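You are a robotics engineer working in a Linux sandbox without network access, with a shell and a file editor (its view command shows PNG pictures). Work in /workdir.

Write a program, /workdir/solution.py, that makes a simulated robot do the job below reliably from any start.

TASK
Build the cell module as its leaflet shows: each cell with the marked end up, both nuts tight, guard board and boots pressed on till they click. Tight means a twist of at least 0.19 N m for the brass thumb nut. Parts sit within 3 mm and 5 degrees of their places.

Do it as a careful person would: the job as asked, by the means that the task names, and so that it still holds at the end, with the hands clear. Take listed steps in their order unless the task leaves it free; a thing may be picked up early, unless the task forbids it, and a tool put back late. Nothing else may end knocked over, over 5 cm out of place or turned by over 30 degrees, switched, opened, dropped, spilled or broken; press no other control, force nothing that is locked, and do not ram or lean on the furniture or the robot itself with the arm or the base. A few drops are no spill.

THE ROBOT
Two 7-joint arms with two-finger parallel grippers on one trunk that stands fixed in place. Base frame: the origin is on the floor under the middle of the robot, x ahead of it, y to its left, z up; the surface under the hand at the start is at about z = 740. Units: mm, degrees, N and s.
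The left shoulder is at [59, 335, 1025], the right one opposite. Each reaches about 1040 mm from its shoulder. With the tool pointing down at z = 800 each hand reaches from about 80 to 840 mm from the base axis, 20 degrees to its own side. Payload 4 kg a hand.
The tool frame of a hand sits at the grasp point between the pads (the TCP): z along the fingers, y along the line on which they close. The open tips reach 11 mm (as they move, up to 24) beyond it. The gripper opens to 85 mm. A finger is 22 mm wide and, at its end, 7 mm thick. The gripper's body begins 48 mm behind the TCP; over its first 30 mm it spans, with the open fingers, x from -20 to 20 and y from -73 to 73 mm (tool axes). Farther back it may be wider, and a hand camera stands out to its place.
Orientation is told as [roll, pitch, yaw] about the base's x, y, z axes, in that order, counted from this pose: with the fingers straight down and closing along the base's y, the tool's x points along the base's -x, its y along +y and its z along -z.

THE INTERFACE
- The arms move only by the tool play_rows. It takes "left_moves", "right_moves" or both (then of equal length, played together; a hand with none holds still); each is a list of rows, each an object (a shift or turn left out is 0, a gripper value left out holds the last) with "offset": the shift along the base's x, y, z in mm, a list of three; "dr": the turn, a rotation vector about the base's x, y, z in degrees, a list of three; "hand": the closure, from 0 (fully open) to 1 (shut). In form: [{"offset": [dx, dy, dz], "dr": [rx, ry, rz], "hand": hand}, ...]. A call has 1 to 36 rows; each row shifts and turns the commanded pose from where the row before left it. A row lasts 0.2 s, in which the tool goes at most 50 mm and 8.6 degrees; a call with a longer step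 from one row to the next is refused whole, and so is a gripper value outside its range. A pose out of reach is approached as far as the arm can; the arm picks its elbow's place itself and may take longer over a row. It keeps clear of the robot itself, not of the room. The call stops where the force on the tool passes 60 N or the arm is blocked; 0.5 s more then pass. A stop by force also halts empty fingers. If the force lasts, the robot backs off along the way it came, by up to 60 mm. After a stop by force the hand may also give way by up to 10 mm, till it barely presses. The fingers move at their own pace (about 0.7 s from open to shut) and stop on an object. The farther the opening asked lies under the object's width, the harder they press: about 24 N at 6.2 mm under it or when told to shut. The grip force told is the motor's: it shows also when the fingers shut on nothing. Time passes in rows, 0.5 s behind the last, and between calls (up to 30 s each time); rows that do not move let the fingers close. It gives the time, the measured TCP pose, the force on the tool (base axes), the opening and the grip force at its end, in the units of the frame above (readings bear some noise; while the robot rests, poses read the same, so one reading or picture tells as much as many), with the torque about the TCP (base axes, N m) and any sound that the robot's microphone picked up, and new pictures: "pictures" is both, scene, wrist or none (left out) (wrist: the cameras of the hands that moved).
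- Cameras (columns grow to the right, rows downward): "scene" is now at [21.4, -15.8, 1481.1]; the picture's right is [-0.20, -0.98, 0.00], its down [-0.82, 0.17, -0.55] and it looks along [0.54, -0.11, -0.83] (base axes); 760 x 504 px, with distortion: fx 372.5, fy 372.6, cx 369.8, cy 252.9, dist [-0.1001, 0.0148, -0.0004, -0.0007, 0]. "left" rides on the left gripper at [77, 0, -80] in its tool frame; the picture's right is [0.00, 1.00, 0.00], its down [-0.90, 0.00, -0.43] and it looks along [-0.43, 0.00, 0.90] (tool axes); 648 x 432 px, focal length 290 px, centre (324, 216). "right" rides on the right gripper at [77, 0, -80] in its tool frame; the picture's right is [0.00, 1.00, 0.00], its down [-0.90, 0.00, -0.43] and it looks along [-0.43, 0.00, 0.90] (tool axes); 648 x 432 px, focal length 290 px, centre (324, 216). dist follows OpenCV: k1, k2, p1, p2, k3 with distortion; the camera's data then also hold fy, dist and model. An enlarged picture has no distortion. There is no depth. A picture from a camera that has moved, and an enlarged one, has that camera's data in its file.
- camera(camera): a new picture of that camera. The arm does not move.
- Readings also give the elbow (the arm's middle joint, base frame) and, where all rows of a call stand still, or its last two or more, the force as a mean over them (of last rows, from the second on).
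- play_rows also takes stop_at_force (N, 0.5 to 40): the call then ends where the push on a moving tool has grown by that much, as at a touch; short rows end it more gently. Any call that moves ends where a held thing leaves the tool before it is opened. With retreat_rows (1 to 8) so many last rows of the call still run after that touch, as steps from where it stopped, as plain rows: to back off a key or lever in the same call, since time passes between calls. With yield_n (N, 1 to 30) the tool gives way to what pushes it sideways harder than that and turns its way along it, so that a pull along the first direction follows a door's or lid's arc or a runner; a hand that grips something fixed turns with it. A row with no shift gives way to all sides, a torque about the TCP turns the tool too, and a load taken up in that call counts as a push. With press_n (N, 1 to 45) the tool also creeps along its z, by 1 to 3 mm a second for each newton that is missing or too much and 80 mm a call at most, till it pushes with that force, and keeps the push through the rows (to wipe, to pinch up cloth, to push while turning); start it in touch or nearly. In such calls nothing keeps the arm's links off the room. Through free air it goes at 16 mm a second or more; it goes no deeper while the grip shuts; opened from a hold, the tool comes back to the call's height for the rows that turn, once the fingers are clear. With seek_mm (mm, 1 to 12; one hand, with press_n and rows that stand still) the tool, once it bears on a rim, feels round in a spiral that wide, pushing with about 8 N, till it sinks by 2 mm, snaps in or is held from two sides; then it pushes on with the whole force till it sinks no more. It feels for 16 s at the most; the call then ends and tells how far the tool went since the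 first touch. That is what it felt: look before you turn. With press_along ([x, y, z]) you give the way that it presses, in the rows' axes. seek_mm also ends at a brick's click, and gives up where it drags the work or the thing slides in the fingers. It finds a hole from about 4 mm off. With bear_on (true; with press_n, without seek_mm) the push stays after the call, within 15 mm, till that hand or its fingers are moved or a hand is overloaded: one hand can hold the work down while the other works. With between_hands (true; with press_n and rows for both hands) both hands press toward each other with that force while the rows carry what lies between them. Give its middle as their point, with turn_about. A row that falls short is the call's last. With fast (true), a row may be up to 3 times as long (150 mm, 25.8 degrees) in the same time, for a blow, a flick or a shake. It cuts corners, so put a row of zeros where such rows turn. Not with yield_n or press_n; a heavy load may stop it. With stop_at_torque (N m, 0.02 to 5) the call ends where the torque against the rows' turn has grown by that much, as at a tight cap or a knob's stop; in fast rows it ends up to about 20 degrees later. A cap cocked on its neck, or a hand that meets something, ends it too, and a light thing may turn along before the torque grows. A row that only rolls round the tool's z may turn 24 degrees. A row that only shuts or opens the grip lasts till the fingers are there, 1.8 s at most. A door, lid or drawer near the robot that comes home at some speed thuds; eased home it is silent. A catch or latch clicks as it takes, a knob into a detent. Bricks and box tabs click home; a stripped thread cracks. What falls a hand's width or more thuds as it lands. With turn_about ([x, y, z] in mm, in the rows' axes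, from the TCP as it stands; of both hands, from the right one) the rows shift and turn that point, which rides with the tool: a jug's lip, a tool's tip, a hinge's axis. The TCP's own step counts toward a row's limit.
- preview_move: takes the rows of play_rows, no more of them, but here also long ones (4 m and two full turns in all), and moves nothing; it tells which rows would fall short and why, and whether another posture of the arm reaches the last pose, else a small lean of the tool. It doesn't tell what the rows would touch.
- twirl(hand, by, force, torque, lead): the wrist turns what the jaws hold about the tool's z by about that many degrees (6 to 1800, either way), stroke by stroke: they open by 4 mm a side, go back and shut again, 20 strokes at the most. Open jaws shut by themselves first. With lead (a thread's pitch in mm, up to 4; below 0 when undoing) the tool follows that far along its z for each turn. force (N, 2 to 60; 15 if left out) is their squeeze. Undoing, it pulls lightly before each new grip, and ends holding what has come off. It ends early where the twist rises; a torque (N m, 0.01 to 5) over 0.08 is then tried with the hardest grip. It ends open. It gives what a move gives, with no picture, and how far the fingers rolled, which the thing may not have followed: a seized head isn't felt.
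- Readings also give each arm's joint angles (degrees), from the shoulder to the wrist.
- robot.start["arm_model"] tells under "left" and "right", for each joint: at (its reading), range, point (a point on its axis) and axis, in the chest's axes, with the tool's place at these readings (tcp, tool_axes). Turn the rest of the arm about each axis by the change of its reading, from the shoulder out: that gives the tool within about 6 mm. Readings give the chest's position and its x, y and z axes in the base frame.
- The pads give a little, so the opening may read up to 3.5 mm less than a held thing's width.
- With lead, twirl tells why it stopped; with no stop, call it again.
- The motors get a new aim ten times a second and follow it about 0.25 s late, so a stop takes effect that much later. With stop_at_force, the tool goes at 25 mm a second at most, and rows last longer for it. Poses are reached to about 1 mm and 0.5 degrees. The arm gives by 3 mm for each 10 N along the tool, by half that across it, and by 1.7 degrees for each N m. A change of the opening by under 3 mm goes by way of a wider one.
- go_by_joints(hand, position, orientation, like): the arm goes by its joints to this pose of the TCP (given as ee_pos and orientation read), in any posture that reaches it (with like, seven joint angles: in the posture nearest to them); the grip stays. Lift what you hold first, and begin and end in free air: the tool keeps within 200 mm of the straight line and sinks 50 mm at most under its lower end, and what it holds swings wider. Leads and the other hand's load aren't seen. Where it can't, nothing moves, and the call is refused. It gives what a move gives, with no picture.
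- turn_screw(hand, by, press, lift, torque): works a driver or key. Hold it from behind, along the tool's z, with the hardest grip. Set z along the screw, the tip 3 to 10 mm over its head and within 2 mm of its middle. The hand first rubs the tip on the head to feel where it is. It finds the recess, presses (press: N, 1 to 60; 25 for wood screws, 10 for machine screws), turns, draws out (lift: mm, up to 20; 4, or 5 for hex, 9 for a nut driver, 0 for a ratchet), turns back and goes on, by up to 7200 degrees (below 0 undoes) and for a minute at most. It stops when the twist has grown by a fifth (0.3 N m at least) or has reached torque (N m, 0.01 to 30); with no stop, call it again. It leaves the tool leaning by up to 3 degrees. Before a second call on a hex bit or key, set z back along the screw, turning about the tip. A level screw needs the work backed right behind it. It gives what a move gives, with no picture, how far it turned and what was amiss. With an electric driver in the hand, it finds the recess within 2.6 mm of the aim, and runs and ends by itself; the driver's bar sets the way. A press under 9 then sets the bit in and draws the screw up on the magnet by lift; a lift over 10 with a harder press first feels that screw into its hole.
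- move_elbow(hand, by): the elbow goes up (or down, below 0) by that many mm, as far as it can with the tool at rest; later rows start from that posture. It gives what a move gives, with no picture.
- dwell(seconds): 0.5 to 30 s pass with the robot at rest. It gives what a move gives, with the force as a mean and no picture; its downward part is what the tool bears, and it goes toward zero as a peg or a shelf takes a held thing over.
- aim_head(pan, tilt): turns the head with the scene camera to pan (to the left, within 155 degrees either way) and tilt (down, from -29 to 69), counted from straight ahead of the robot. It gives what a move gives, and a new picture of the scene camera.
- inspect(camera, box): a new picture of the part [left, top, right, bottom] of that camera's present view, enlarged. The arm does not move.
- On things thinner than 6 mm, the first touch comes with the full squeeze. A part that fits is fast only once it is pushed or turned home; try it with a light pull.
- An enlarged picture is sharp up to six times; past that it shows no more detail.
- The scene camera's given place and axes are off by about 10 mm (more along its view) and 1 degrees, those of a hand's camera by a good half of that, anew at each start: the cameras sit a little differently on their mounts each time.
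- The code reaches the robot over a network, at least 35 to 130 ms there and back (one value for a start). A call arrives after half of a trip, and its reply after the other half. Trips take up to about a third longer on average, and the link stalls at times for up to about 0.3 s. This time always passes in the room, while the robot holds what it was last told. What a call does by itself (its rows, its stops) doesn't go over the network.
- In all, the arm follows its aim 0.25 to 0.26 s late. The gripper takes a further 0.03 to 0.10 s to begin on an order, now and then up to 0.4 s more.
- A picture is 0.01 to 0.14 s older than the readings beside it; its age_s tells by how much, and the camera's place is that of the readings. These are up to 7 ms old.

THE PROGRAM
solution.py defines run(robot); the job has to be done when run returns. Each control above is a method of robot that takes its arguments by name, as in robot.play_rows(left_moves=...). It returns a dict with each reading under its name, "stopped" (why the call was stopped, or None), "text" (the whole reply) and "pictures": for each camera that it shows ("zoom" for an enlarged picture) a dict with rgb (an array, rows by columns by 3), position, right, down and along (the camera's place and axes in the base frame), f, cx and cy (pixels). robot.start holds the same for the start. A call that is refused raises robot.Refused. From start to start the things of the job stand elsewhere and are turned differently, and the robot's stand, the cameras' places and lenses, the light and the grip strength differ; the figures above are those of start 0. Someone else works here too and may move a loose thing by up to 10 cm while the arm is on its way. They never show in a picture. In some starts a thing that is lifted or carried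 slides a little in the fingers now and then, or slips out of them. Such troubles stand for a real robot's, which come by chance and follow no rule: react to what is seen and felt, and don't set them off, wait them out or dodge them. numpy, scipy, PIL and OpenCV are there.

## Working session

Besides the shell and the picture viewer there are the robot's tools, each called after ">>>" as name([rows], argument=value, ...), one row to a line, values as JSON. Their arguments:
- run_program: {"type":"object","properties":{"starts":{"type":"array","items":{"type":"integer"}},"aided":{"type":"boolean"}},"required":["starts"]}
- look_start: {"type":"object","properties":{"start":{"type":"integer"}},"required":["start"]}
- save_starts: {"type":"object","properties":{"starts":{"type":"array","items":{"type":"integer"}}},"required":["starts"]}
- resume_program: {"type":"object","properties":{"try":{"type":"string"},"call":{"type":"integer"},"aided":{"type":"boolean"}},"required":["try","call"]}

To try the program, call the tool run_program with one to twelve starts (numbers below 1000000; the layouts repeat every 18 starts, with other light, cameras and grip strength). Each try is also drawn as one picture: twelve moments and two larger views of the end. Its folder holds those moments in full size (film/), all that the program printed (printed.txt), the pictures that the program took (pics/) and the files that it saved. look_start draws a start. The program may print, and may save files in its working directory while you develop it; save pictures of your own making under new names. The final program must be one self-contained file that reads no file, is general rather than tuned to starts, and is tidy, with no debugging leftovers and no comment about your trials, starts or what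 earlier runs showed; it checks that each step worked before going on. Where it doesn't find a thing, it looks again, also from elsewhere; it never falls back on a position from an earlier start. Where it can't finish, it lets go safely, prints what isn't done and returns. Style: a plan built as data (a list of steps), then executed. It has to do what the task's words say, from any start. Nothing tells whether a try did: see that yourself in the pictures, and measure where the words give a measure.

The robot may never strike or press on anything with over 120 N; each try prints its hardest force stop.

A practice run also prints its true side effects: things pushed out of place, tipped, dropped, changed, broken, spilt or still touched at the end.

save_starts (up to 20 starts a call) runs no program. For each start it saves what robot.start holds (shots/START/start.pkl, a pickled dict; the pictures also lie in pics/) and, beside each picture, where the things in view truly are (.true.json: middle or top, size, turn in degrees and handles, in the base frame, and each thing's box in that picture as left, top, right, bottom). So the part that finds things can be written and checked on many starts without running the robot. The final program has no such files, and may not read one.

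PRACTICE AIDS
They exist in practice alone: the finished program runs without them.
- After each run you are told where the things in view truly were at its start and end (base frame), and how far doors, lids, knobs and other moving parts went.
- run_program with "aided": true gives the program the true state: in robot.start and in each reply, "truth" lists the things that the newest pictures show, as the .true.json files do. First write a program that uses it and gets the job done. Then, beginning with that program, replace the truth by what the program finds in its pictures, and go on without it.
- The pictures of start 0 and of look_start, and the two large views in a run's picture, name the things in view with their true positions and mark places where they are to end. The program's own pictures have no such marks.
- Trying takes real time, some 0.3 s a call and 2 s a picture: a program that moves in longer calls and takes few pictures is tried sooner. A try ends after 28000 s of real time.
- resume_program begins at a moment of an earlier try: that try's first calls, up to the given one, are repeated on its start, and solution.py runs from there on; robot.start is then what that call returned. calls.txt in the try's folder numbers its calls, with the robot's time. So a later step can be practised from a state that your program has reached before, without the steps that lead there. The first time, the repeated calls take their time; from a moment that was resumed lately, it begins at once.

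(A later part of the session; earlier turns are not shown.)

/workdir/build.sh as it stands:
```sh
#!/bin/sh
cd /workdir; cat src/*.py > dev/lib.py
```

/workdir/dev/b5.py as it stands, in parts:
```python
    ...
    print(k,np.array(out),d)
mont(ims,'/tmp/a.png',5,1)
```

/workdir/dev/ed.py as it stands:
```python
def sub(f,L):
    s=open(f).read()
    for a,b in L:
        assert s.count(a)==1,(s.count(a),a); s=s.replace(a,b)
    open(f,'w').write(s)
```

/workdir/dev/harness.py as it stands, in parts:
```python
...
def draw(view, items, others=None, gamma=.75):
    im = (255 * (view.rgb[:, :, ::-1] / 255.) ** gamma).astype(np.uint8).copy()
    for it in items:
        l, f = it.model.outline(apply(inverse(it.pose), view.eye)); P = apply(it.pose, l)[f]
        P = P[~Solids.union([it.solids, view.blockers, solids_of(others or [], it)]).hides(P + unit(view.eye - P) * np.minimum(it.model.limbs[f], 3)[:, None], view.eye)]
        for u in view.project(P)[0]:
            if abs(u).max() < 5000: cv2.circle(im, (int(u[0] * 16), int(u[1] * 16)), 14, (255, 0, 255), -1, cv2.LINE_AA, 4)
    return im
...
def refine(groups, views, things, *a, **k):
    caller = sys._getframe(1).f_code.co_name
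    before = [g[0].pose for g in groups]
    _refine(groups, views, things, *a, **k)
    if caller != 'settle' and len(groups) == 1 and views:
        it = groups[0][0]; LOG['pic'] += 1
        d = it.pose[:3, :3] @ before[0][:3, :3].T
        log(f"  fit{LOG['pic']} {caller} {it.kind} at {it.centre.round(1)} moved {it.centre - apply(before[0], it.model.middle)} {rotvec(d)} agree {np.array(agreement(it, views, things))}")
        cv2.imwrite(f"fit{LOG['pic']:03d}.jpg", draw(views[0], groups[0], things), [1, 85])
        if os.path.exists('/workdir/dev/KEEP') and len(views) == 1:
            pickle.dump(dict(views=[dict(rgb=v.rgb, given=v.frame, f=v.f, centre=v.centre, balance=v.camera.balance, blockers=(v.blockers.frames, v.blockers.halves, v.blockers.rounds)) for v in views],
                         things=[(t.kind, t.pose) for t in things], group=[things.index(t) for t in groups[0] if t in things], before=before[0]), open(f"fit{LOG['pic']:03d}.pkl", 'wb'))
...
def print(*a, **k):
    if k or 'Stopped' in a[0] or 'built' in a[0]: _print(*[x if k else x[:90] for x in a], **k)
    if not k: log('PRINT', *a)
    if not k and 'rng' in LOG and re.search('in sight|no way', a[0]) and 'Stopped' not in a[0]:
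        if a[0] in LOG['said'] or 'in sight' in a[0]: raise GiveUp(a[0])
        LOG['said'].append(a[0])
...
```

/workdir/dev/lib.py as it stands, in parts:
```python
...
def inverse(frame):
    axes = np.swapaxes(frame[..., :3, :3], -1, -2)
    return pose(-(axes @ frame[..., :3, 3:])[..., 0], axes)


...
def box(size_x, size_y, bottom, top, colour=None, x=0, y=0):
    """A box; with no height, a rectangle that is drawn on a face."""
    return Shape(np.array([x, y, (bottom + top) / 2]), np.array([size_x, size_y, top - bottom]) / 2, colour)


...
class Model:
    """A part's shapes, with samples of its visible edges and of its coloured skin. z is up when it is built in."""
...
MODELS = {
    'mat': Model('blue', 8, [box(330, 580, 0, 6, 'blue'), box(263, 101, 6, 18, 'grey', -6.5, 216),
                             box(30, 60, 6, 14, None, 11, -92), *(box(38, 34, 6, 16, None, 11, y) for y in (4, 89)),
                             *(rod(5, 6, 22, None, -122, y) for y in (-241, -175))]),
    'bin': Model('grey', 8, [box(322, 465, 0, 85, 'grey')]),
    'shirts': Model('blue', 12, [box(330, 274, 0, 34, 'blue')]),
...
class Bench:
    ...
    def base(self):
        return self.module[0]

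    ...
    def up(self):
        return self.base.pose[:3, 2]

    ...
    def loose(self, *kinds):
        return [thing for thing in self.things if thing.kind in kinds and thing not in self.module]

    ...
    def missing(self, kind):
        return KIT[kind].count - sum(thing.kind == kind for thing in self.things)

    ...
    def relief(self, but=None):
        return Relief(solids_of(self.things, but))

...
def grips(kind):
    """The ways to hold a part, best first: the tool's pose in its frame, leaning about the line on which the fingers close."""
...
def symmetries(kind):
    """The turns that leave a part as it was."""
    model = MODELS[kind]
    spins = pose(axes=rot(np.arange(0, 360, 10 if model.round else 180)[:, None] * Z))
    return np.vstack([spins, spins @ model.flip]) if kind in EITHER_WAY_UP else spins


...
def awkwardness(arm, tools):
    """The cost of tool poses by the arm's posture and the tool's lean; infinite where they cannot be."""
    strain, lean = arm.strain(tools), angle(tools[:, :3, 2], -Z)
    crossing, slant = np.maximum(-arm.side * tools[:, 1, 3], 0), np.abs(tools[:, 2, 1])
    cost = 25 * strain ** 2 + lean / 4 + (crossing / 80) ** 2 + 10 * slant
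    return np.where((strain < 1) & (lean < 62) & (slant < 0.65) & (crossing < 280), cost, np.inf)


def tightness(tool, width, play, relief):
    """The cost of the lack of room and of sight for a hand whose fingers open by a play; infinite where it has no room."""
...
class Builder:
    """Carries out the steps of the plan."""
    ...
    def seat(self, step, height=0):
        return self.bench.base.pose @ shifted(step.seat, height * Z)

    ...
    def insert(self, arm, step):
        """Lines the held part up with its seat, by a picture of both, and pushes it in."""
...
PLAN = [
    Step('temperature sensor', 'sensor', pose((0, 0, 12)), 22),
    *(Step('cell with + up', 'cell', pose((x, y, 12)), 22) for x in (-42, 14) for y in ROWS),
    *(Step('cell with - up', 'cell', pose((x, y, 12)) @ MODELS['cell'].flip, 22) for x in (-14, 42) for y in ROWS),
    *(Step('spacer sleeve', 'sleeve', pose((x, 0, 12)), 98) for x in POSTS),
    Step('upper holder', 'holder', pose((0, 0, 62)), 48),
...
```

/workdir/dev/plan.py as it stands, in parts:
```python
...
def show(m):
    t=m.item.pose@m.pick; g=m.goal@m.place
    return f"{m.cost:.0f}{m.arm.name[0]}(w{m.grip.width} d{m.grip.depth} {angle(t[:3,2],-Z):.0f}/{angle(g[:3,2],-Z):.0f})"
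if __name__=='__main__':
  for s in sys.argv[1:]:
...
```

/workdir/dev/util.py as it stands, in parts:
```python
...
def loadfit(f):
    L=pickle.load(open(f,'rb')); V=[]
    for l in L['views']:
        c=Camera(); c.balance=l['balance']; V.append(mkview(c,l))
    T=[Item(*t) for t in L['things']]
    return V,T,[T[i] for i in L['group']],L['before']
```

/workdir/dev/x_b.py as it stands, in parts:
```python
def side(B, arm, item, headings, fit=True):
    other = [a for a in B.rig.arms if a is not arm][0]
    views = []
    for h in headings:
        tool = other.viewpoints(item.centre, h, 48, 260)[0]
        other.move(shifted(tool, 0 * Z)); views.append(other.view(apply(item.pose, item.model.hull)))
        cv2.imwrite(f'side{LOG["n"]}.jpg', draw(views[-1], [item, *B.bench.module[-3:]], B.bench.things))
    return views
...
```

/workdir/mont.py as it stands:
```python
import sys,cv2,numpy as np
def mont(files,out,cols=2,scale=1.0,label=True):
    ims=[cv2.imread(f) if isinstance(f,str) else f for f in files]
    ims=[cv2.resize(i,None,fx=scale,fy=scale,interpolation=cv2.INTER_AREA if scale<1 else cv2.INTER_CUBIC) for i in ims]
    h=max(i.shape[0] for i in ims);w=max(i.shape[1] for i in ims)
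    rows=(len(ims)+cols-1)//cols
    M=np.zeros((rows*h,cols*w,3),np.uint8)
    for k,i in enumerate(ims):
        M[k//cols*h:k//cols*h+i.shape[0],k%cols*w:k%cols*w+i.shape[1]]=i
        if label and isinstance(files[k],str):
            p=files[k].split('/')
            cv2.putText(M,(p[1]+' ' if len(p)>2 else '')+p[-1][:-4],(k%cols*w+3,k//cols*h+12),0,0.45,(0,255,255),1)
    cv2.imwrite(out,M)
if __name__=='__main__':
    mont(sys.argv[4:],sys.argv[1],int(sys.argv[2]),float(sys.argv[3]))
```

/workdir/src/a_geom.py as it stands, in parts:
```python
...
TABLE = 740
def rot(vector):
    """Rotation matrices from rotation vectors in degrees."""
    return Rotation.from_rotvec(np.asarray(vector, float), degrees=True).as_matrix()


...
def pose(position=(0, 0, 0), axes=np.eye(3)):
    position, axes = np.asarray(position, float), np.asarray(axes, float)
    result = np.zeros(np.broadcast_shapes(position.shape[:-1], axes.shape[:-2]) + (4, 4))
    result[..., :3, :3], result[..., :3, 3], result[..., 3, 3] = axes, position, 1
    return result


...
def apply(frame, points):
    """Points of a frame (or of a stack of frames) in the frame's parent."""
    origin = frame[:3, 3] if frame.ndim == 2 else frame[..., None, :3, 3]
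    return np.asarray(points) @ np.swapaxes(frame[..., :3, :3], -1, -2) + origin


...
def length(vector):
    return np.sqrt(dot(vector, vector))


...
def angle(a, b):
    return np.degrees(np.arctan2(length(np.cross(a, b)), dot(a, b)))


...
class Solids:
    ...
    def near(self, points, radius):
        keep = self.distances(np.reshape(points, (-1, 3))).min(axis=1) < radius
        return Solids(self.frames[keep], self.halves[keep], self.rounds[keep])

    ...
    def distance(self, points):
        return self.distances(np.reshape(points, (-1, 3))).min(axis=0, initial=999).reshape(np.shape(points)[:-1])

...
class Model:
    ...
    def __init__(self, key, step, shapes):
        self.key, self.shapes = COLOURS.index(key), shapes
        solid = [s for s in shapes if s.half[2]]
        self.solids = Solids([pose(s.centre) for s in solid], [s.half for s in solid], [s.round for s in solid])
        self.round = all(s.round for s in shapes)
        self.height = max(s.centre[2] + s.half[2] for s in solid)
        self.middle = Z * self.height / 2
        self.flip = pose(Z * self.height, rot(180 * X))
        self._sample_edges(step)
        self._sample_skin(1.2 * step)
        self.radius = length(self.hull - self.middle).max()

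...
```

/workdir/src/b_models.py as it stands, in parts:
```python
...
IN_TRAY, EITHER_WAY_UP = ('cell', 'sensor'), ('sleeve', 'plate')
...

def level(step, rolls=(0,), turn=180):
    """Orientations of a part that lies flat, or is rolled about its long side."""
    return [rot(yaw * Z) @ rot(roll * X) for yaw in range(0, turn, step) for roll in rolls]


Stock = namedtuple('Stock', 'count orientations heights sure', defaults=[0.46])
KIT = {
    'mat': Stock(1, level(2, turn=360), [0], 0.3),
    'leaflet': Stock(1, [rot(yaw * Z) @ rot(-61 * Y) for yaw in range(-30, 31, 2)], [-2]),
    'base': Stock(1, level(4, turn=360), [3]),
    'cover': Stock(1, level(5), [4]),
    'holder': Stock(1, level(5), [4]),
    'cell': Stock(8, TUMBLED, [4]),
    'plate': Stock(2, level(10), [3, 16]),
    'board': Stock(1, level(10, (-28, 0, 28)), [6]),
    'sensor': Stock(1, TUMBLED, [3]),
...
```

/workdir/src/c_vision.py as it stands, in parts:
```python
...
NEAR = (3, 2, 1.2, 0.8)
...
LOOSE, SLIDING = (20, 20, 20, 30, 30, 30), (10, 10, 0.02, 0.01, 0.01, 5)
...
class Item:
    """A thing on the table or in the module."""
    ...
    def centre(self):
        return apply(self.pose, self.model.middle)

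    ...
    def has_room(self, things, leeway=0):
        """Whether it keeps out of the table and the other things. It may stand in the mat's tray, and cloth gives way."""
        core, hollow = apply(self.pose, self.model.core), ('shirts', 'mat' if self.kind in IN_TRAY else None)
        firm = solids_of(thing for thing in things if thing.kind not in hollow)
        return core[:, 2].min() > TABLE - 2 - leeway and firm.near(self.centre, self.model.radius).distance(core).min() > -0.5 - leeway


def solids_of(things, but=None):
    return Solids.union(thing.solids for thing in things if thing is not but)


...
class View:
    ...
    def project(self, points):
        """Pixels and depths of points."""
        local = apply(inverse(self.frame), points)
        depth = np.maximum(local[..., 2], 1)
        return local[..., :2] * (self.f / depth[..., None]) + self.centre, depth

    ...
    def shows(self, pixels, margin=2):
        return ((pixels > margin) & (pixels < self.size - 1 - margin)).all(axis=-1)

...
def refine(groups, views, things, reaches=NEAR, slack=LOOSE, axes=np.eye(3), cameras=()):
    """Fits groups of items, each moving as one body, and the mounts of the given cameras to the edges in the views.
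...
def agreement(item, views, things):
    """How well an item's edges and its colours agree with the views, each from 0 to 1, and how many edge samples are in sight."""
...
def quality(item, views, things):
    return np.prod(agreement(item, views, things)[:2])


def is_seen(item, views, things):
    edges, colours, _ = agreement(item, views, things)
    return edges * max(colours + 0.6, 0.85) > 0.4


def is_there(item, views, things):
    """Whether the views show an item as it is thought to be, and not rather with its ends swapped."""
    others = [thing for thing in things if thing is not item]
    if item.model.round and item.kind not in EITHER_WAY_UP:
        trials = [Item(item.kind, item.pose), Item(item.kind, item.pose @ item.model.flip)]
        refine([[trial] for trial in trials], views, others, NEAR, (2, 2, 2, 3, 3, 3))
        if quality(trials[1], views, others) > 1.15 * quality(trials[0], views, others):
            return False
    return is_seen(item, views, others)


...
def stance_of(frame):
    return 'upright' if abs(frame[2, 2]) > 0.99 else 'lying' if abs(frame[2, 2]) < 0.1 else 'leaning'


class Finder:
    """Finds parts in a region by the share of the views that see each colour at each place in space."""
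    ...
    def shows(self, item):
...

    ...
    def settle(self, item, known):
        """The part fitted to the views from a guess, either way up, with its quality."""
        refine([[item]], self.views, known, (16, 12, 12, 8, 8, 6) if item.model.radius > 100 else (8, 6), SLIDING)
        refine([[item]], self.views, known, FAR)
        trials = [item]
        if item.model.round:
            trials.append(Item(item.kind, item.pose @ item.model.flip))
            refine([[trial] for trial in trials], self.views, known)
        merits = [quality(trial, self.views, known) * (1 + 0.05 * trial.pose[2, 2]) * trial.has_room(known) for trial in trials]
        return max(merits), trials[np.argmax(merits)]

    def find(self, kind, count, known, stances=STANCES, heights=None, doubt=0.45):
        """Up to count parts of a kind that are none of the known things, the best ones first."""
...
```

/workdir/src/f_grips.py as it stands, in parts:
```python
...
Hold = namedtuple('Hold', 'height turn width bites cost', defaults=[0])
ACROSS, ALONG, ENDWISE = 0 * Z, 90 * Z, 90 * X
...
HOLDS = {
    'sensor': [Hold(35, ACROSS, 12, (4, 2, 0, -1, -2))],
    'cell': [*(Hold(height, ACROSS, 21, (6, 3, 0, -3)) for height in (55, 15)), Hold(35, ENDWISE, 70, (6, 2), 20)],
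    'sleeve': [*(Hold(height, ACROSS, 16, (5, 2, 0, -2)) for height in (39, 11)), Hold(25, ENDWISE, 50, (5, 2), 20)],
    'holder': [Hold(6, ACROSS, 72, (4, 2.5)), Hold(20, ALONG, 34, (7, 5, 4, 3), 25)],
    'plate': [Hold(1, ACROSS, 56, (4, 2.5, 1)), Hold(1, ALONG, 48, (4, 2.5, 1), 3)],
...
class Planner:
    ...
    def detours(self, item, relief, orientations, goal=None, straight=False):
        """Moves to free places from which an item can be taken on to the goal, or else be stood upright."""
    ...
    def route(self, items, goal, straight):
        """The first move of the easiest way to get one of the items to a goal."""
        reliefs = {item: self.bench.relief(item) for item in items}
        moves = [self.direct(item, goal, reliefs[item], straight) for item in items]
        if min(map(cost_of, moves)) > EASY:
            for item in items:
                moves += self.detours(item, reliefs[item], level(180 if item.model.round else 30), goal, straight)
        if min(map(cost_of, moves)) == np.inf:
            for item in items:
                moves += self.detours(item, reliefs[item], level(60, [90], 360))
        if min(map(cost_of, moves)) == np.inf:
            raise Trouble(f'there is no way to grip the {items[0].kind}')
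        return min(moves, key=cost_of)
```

```bash
cd /workdir; cat > /tmp/e1.py <<'E'
import sys; sys.path.insert(0,'/workdir/dev')
from ed import sub
sub('src/a_geom.py',[("""        self.flip = pose(Z * self.height, rot(180 * X))
""","""        self.flip = pose(2 * max(solid, key=lambda s: s.half.prod()).centre, rot(180 * X))
""")])
sub('src/b_models.py',[('''def level(step, rolls=(0,), turn=180):
    """Orientations of a part that lies flat, or is rolled about its long side."""
    return [rot(yaw * Z) @ rot(roll * X) for yaw in range(0, turn, step) for roll in rolls]
''','''def level(step, turn=180):
    """Orientations of a part that lies flat."""
    return [rot(yaw * Z) for yaw in range(0, turn, step)]


def tipped(step, *tilts):
    """Orientations of a part that is tilted about its own axes."""
    return [yaw @ rot(tilt) for yaw in level(step, 360) for tilt in tilts]
'''),
("level(2, turn=360)","level(2, 360)"),("level(4, turn=360)","level(4, 360)"),
("'cover': Stock(1, level(5), [4])","'cover': Stock(1, level(5) + tipped(10, 30 * X, 60 * X, 90 * X, 159 * X, 20 * Y, 40 * Y), [4])"),
("'holder': Stock(1, level(5), [4])","'holder': Stock(1, level(5) + tipped(10, 30 * X, 60 * X, 90 * X, 155 * X, 20 * Y, 40 * Y), [4])"),
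("'plate': Stock(2, level(10), [3, 16])","'plate': Stock(2, level(10) + tipped(20, 25 * X, 25 * Y, 65 * X, 65 * Y), [3, 16])"),
("'board': Stock(1, level(10, (-28, 0, 28)), [6])","'board': Stock(1, level(10) + tipped(12, 28 * X, 60 * X, 95 * X, 140 * X, 180 * X, 45 * Y, 90 * Y, 140 * Y), [6])"),
])
sub('src/c_vision.py',[('''        firm = solids_of(thing for thing in things if thing.kind not in hollow)
        return core[:, 2].min() > TABLE - 2 - leeway and firm.near(self.centre, self.model.radius).distance(core).min() > -0.5 - leeway
''','''        if any(thing.kind == self.kind and length(thing.centre - self.centre) < 10 for thing in things):
            return False
        firm = solids_of(thing for thing in things if thing.kind not in hollow)
        return core[:, 2].min() > TABLE - 2 - leeway and firm.near(self.centre, self.model.radius).distance(core).min() > -0.5 - leeway

    def air(self, things):
        """How far it is from resting on the table or on one of the things."""
        hull = apply(self.pose, self.model.hull)
        return abs(min(hull[:, 2].min() - TABLE, solids_of(things).near(self.centre, self.model.radius + 5).distance(hull).min()))
'''),
('''def is_there(item, views, things):
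    """Whether the views show an item as it is thought to be, and not rather with its ends swapped."""
    others = [thing for thing in things if thing is not item]
    if item.model.round and item.kind not in EITHER_WAY_UP:
        trials = [Item(item.kind, item.pose), Item(item.kind, item.pose @ item.model.flip)]
        refine([[trial] for trial in trials], views, others, NEAR, (2, 2, 2, 3, 3, 3))
        if quality(trials[1], views, others) > 1.15 * quality(trials[0], views, others):
            return False
    return is_seen(item, views, others)
''','''def turned_over(item, views, others, slack):
    """A part refitted the other way up, and how many times likelier that is."""
    if item.kind in EITHER_WAY_UP or item.kind not in HOLDS:
        return item, 0
    trials, merits = [Item(item.kind, item.pose), Item(item.kind, item.pose @ item.model.flip)], []
    refine([[trial] for trial in trials], views, others, NEAR, slack)
    for trial in trials:
        edges, colours, _ = agreement(trial, views, others)
        merits.append(edges * colours ** 0.5 * np.interp(trial.air(others), (1, 4), (1, 0.76)))
    return trials[1], merits[1] / (merits[0] + 1e-6)


def is_there(item, views, things):
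    """Whether the views show an item as it is thought to be, and not rather the other way up."""
    others = [thing for thing in things if thing is not item]
    return is_seen(item, views, others) and turned_over(item, views, others, (2, 2, 2, 3, 3, 3))[1] < 1.15
'''),
('''        trials = [item]
        if item.model.round:
            trials.append(Item(item.kind, item.pose @ item.model.flip))
            refine([[trial] for trial in trials], self.views, known)
        merits = [quality(trial, self.views, known) * (1 + 0.05 * trial.pose[2, 2]) * trial.has_room(known) for trial in trials]
        return max(merits), trials[np.argmax(merits)]
''','''        other, odds = turned_over(item, self.views, known, LOOSE)
        if odds > 1 + 0.05 * item.pose[2, 2]:
            item = other
        return quality(item, self.views, known) * (1 + 0.05 * item.pose[2, 2]) * item.has_room(known), item
'''),
])
E
python /tmp/e1.py; sed -i 's/level(60, \[90\], 360)/tipped(60, 90 * X)/' src/f_grips.py; ./build.sh; cd dev; cat > rf.py <<'E'
from plan import *
from multiprocessing import Pool
# rf.py run/stock:kind ... : redo a look and plan the route
def job(a):
    f,kind=a.split(':'); kind=kind.replace('_',' '); V,T,G,info=loadfit(f'../runs/{f[:3]}_start{f[4:].replace("/","/stock")}.pkl')
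    B=Builder(R); b=B.bench; b.things=T; b.module=G; b.middle=np.append(b.loose('mat')[0].pose[:2,3],TABLE)
    half=np.array(info['size'])*Finder.GRID/2; F=Finder(V,info['corner']+half,half); t0=time.time()
    for t in b.loose(kind):
        if F.shows(t) and kind!='cell': T.remove(t)
    new=F.find(kind,b.missing(kind),T,**info['options']); T+=new
    txt=f'{a} {time.time()-t0:.0f}s '+' '.join(f'{t.centre.round()}{angle(t.pose[:3,2],Z):.0f} q{quality(t,V,T):.2f}' for t in new)
    step=[s for s in PLAN if s.kind==kind][-1]; goal=B.seat(step,step.short); ims=[]
    for it in new:
        ims+=[draw(v,[it],T,crop=(it.centre,it.model.radius*2+50,240)) for v in [v for v in V if v.shows(v.project(it.centre)[0],20)][:2]]; txt+=' | '
        try:
            for _ in range(5):
                m=B.planner.route([it],goal,kind=='nut')
                if m.arm is None: raise Trouble
                txt+=show(m)
                if m.goal is goal: break
                it.pose=m.goal; txt+='>'+stance_of(it.pose)[0]+'>'
        except Trouble: txt+='NONE'
    return txt,ims
if __name__=='__main__':
    I=[]
    for txt,ims in Pool(2,maxtasksperchild=1).imap(job,sys.argv[1:]): print(txt,flush=True); I+=ims
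    mont(I,'/tmp/a.png',8,1)
E
cd ..; for a in "57 14" "60 14" "58 17" "59 17" "62 17" "55 0" "61 13" "62 13" "38 19"; do set -- $a; echo $a $(./lg 023_start$1 $2 $(($2+1)) | grep '^STOCK' | head -4 | cut -d' ' -f2); done
```

```text
57 14 838 863 898 909
60 14 837 861 896 922
58 17 1080 1108 1147 1158
59 17 680 707 748 775
62 17 1168 1193 1231 1259
55 0 100 126 163 189
61 13 768 793 828 853
62 13 749 784 819 854
38 19 1208 1232
```

```bash
cd /workdir; cat > /tmp/e2.py <<'E'
import sys; sys.path.insert(0,'/workdir/dev')
from ed import sub
sub('src/f_grips.py',[("'sensor': [Hold(35, ACROSS, 12, (4, 2, 0, -1, -2))],","'sensor': [Hold(35, ACROSS, 12, (4, 2, 0, -1, -2)), Hold(9, ACROSS, 7, (4, 2, 0), 20), Hold(23, ENDWISE, 46, (4, 2), 20)],"),
("Hold(35, ENDWISE, 70, (6, 2), 20)","Hold(35, ENDWISE, 70, (6, 2, -2), 20)"),
("""            for item in items:
                moves += self.detours(item, reliefs[item], level(180 if item.model.round else 30), goal, straight)
""","""            for item in items:
                standing = level(180 if item.model.round else 30) @ rot(180 * X * (goal[2, 2] < 0))
                moves += self.detours(item, reliefs[item], standing, goal, straight)
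""")])
E
python /tmp/e2.py; ./build.sh; cd dev; (ulimit -v 2500000; timeout 570 python rf.py 023_57/0863:cover 023_60/0837:cover 023_58/1080:board 023_59/0680:board 023_62/1168:board 023_55/0189:sensor 023_65/0135:sensor 023_61/0853:plate 023_62/0749:plate 023_58/0517:plate 023_38/1232:black_boot 023_61/0685:holder 023_38/0853:red_boot 023_58/0797:nut)
```

```text
023_57/0863:cover 4s [ 574. -155.  772.]85 q0.68 | NONE
023_60/0837:cover 11s [ 593. -143.  772.]155 q0.47 | NONE
023_58/1080:board 11s [ 553. -157.  776.]151 q0.45 | NONE
023_59/0680:board 45s 
023_62/1168:board 47s 
023_55/0189:sensor 6s [ 539. -149.  883.]152 q0.45 | 150l(w12 d3.0 56/6)>l>74l(w12 d4.5 36/58)
023_65/0135:sensor 6s [584. 167. 758.]66 q0.61 | NONE
023_61/0853:plate 4s [621.  50. 757.]20 q0.76 | NONE
023_62/0749:plate 4s [539.  -7. 755.]12 q0.60 | 257r(w48 d1.5 12/0)>u>98r(w56 d1.5 0/2)
023_58/0517:plate 4s [ 623. -128.  747.]1 q0.84 [680. -53. 763.]18 q0.33 | NONE | 22r(w56 d4.5 18/2)
023_38/1232:black_boot 2s [593. -75. 755.]87 q0.68 | NONE
023_61/0685:holder 21s [548.  55. 760.]154 q0.69 | NONE
023_38/0853:red_boot 1s [559. -98. 757.]179 q0.72 | 106l(w18 d5.0 47/42)>l>51l(w18 d4.5 42/49)
023_58/0797:nut 0s [ 595. -424.  753.]178 q0.56 | NONE
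```

View /tmp/a.png

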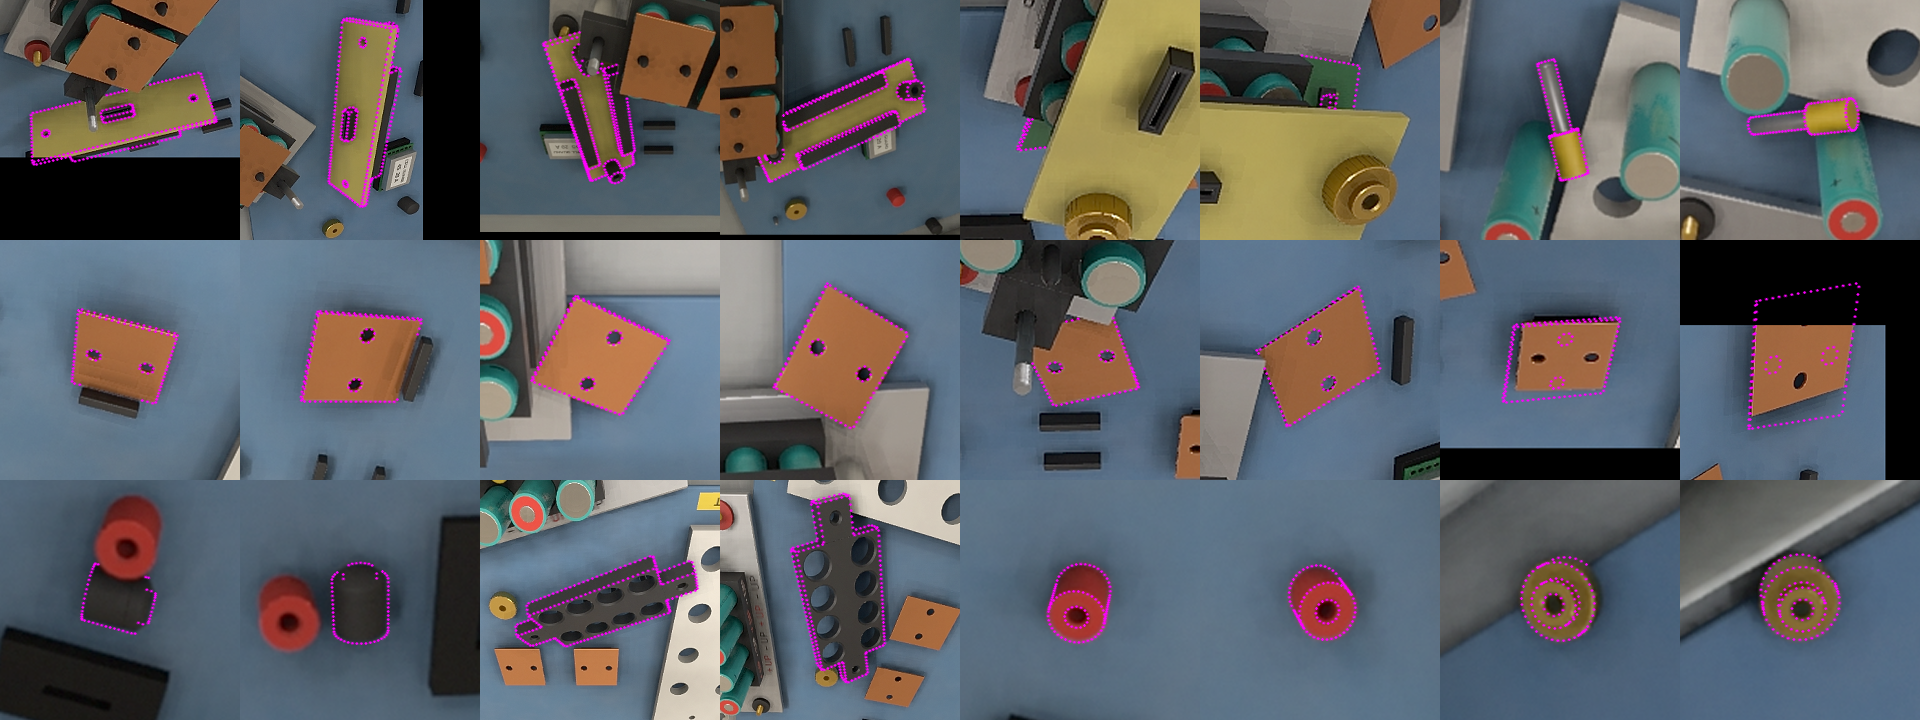

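```bash
cd /workdir/dev; cat > t2.py <<'E'
from util import *
V,T,G,info=loadfit('../runs/023_start59/stock0680.pkl'); T=[t for t in T if t.kind!='board']
half=np.array(info['size'])*Finder.GRID/2; F=Finder(V,info['corner']+half,half)
s=Finder.settle; ims=[]
def settle(self,item,known):
    c=item.centre; m,it=s(self,item,known)
    if len(ims)<8:
        print(c,it.centre,angle(it.pose[:3,2],Z).round(),round(m,2),np.array(agreement(it,V,known)),it.has_room(known))
        ims.extend(draw(v,[it],T,crop=(it.centre,90,300)) for v in V[1:5:2])
    return m,it
Finder.settle=settle
F.find('board',1,T,['upright'],**info['options'])
mont(ims,'/tmp/a.png',4,1)
E
(ulimit -v 2500000; timeout 550 python t2.py)
```

```text
[ 636.4  -136.77  752.  ] [ 637.78 -136.22  753.43] 175.0 0.16 [   0.56    0.3  1543.  ] True
[ 636.4  -136.77  752.  ] [ 637.77 -136.22  753.44] 175.0 0.16 [   0.56    0.3  1543.  ] True
[ 636.4  -136.77  752.  ] [ 637.68 -136.17  754.52] 180.0 0.23 [   0.52    0.47 1610.  ] True
[ 636.4  -131.77  752.  ] [ 637.77 -136.22  753.43] 175.0 0.16 [   0.56    0.3  1543.  ] True
```

View /tmp/a.png

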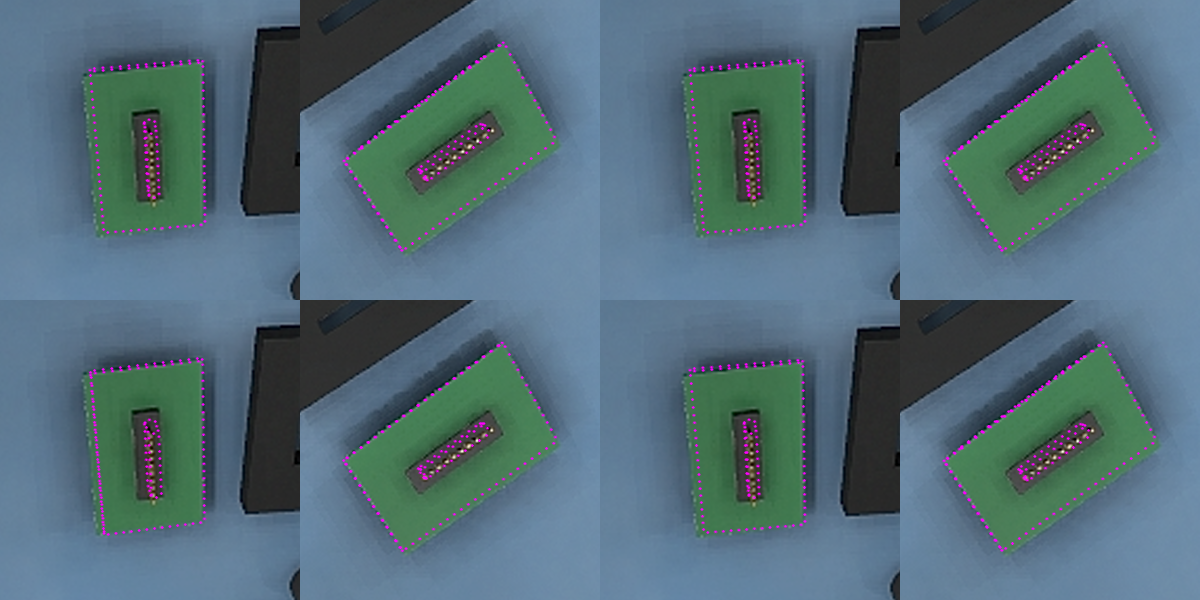

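```bash
cd /workdir/dev; grep -l 'grip board' ../runs/023_start{54,63,38}/out.txt >/dev/null; for s in 54 63 61; do grep -h 'grip board\|measure_load board\|take_stock board' ../runs/023_start$s/out.txt | cut -c1-120;  ../lg 023_start$s 17 18 | grep ^STOCK; done; cat > t2.py <<'E'
from util import *
V,T,G,info=loadfit('../runs/023_start59/stock0680.pkl'); T=[t for t in T if t.kind!='board']
it=Item('board',pose((637.8,-136.2,763.5),rot(180*X)))
ims=[draw(v,[],T,crop=(it.centre,80,380),gamma=.6) for v in V[:5]]
V,T,G,info=loadfit('../runs/023_start62/stock1168.pkl'); T=[t for t in T if t.kind!='board']
half=np.array(info['size'])*Finder.GRID/2; F=Finder(V,info['corner']+half,half)
it=F.find('board',1,T,['upright'],heights=[6],doubt=.7)[0]; print(it.centre)
ims+=[draw(v,[],T,crop=(it.centre,80,380),gamma=.6) for v in V[:10]]
mont(ims,'/tmp/a.png',5,1)
E
(ulimit -v 2500000; timeout 550 python t2.py)
```

```text
  fit120 grip board at [635.9 -131.9 758.8] moved [0.04 -0.14 0.] [-0. 0. -0.44] agree [0.69 0.76 207.]
  fit121 measure_load board at [403.6 -61.2 900.7] moved [-0.16 0.48 -0.46] [-0.16 -0.2 0.07] agree [0.65 0.79 155.]
  fit122 grip board at [693. -134.7 758.8] moved [-0.03 -0.3 0.] [-0. 0. -0.39] agree [0.68 0.86 207.]
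  fit124 take_stock board at [554.8 -23.5 873.7] moved [-0.82 0.61 -0.17] [-5.04 6.01 2.68] agree [0.07 0.19 2233.]
  fit125 grip board at [616.1 -64.5 755.9] moved [0.12 0.06 -0.] [-0. 0. 0.14] agree [0.71 0.81 204.]
  fit126 measure_load board at [484.5 34.1 901.8] moved [0.15 1.02 0.64] [-0.01 0.03 0.4] agree [0.64 0.9 179.]
STOCK 614 10 gone [board[555. -23. 874.]6] new [board[616. -65. 756.]30] missing [] 
  fit142 grip board at [662.6 -160.7 755.6] moved [0.19 0.08 -0.] [0. -0. -0.3] agree [0.74 0.83 204.]
  fit144 take_stock board at [524.9 -66.8 878.4] moved [-0.52 0.97 -3.26] [-4.18 3.48 0.65] agree [0.08 0.19 2108.]
  fit145 grip board at [577.9 -113.3 755.9] moved [0.3 0.02 -0.01] [0. -0. -0.62] agree [0.7 0.81 204.]
  fit146 measure_load board at [432.6 -4.6 900.3] moved [0.54 -0.12 -0.33] [-0.66 1.91 -0.22] agree [0.61 0.91 170.]
STOCK 1075 10 gone [board[525. -67. 878.]14] new [board[578. -113. 756.]30] missing [] 
[ 589.48 -157.2   754.69]
```

View /tmp/a.png

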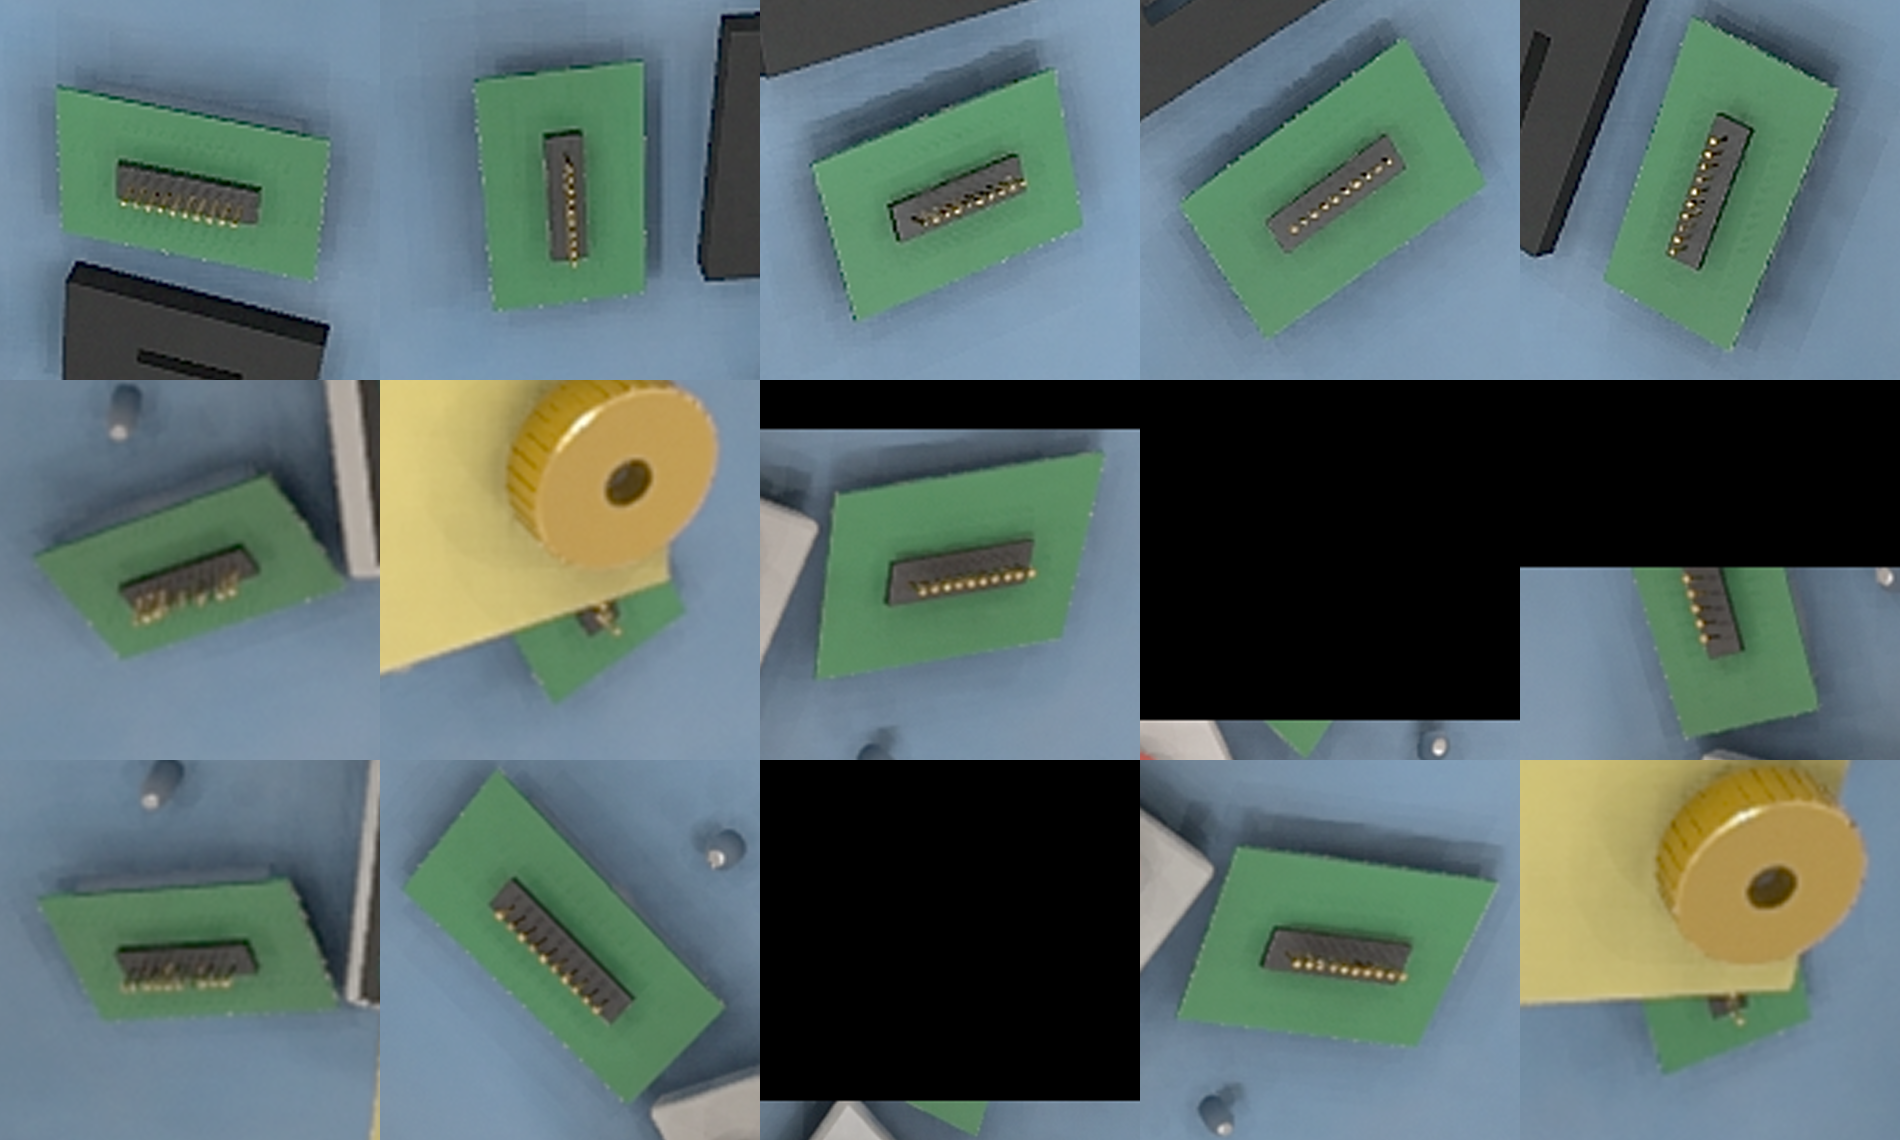

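```bash
cd /workdir/dev; cat > t2.py <<'E'
from util import *
S=[]
for f,up in (('59/stock0680',0),('62/stock1168',0),('63/stock0614',1),('61/stock1075',1)):
    V,T,G,info=loadfit(f'../runs/023_start{f}.pkl'); T=[t for t in T if t.kind!='board']
    half=np.array(info['size'])*Finder.GRID/2; F=Finder(V,info['corner']+half,half)
    it=F.find('board',1,T,['leaning' if up else 'upright'],heights=[6],doubt=.7)[0]; S.append((V,T,it.pose))
P=dict(L=56,W=34,z0=8,z1=9.6,hl=28,hw=8,hz=5.5,cl=44,cw=30)
def mk(p): return Model('green',2.5,[box(22,1,0,p['hz']),box(p['hl'],p['hw'],p['hz'],p['z0'],'black'),box(p['L'],p['W'],p['z0'],p['z1'],'green'),box(p['cl'],p['cw'],p['z1'],18,'metal'),box(36,20,18,18,'grey')])
def ev(p,show=False):
    MODELS['board']=mk(p); r=[]
    for V,T,po in S:
        it=Item('board',po); refine([[it]],V,T,(2,1.2,.8,.8)); a=agreement(it,V,T); r.append(a[0])
        if show: print(np.array(a),apply(it.pose,it.model.hull)[:,2].min(),angle(it.pose[:3,2],Z))
    return np.mean(r)
best=ev(P,True)
for step in (1,.5):
  for _ in range(2):
    for k in list(P)+['z']:
        for d in (step,-step):
            q=dict(P)
            for kk in (('z0','z1','hz') if k=='z' else (k,)): q[kk]+=d
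            if q['z1']-q['z0']<1.2: continue
            e=ev(q)
            if e>best+1e-3: best,P=e,q; break
print(P,ev(P,True))
E
(ulimit -v 2500000; timeout 550 python t2.py)
```

```text
[   0.74    0.71 2004.  ] 745.3581789942434 179.68235547559834
[   0.66    0.74 1239.  ] 745.330109888034 178.5914032990658
[   0.75    0.72 2243.  ] 746.0702375254449 30.401863688949756
[   0.76    0.75 2275.  ] 746.1034797273087 30.18130212412306
[   0.77    0.81 2045.  ] 745.8604991803937 179.64996032254672
[   0.68    0.77 1308.  ] 745.765825047942 178.4748246350286
[   0.77    0.8  2241.  ] 746.334668531542 30.334968730096037
[   0.76    0.81 2254.  ] 746.3015176610062 30.707880055356448
{'L': 56, 'W': 34, 'z0': 8.5, 'z1': 10.1, 'hl': 30, 'hw': 8, 'hz': 6.0, 'cl': 44, 'cw': 31} 0.7470135109280086
```

```bash
cd /workdir/dev; cat > t2.py <<'E'
from plan import *
V,T,G,info=loadfit('../runs/023_start61/stock0853.pkl')
B=Builder(R); b=B.bench; b.things=T; b.module=G; mat=b.loose('mat')[0]; b.middle=np.append(mat.pose[:2,3],TABLE)
it=b.loose('plate')[0]; relief=b.relief(it); print(apply(inverse(mat.pose),it.centre), (inverse(mat.pose)@it.pose)[:3,:3]); goal=B.seat(PLAN[13],5.5)
for g in grips('plate')[:14]:
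    t=symmetries('plate')@g.tool
    print(g.width,g.depth,round(g.cost),angle(g.tool[:3,2],-Z).round(),[awkwardness(a,it.pose@t).min().round() for a in B.rig.arms],[tightness(x,g.width,10,relief) for x in it.pose@t],[tightness(x,g.width,5,relief) for x in goal@t])
print([(t.kind,apply(inverse(b.base.pose),t.centre).round()) for t in T if t.kind!='cell' and length(t.centre-b.base.centre)<130])
mont([draw(v,[mat,it],T,crop=(apply(mat.pose,(11,46,10)),160,480)) for v in V[:4]],'/tmp/a.png',4,1)
E
(ulimit -v 2500000; timeout 550 python t2.py)
```

```text
[-3.21 88.85 16.94] [[-0.04 -0.94  0.33]
 [ 1.   -0.04  0.  ]
 [ 0.01  0.33  0.94]]
56 6.0 0 12.0 [np.float64(19.0), np.float64(inf)] [np.float64(inf), np.float64(inf), np.float64(inf), np.float64(inf)] [np.int64(30), np.int64(30), np.float64(inf), np.float64(inf)]
56 6.0 0 12.0 [np.float64(19.0), np.float64(inf)] [np.float64(inf), np.float64(inf), np.float64(inf), np.float64(inf)] [np.int64(30), np.int64(30), np.float64(inf), np.float64(inf)]
56 6.5 0 18.0 [np.float64(13.0), np.float64(inf)] [np.float64(inf), np.float64(inf), np.float64(inf), np.float64(inf)] [np.float64(inf), np.float64(inf), np.float64(inf), np.float64(inf)]
56 6.5 0 18.0 [np.float64(13.0), np.float64(inf)] [np.float64(inf), np.float64(inf), np.float64(inf), np.float64(inf)] [np.float64(inf), np.float64(inf), np.float64(inf), np.float64(inf)]
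56 6.5 0 24.0 [np.float64(11.0), np.float64(30.0)] [np.float64(inf), np.float64(inf), np.float64(inf), np.float64(inf)] [np.float64(inf), np.float64(inf), np.float64(inf), np.float64(inf)]
56 6.5 0 24.0 [np.float64(11.0), np.float64(30.0)] [np.float64(inf), np.float64(inf), np.float64(inf), np.float64(inf)] [np.float64(inf), np.float64(inf), np.float64(inf), np.float64(inf)]
56 7.0 0 30.0 [np.float64(12.0), np.float64(21.0)] [np.float64(inf), np.float64(inf), np.float64(inf), np.float64(inf)] [np.float64(inf), np.float64(inf), np.float64(inf), np.float64(inf)]
56 7.0 0 30.0 [np.float64(12.0), np.float64(21.0)] [np.float64(inf), np.float64(inf), np.float64(inf), np.float64(inf)] [np.float64(inf), np.float64(inf), np.float64(inf), np.float64(inf)]
56 7.5 0 36.0 [np.float64(13.0), np.float64(17.0)] [np.float64(inf), np.float64(inf), np.float64(inf), np.float64(inf)] [np.float64(inf), np.float64(inf), np.float64(inf), np.float64(inf)]
56 7.5 0 36.0 [np.float64(13.0), np.float64(17.0)] [np.float64(inf), np.float64(inf), np.float64(inf), np.float64(inf)] [np.float64(inf), np.float64(inf), np.float64(inf), np.float64(inf)]
56 8.0 0 42.0 [np.float64(15.0), np.float64(15.0)] [np.float64(inf), np.float64(inf), np.float64(inf), np.float64(inf)] [np.float64(inf), np.float64(inf), np.float64(inf), np.float64(inf)]
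56 8.0 0 42.0 [np.float64(15.0), np.float64(15.0)] [np.float64(inf), np.float64(inf), np.float64(inf), np.float64(inf)] [np.float64(inf), np.float64(inf), np.float64(inf), np.float64(inf)]
56 8.0 0 48.0 [np.float64(16.0), np.float64(17.0)] [np.float64(inf), np.float64(inf), np.float64(inf), np.float64(inf)] [np.float64(inf), np.float64(inf), np.float64(inf), np.float64(inf)]
56 8.0 0 48.0 [np.float64(16.0), np.float64(17.0)] [np.float64(inf), np.float64(inf), np.float64(inf), np.float64(inf)] [np.float64(inf), np.float64(inf), np.float64(inf), np.float64(inf)]
[('base', array([ 0.,  0., 55.])), ('plate', array([-28.,  -0.,  83.])), ('sensor', array([ 0.,  0., 35.])), ('sleeve', array([72.,  0., 37.])), ('sleeve', array([-72.,  -0.,  37.])), ('holder', array([ 0., -0., 76.]))]
```

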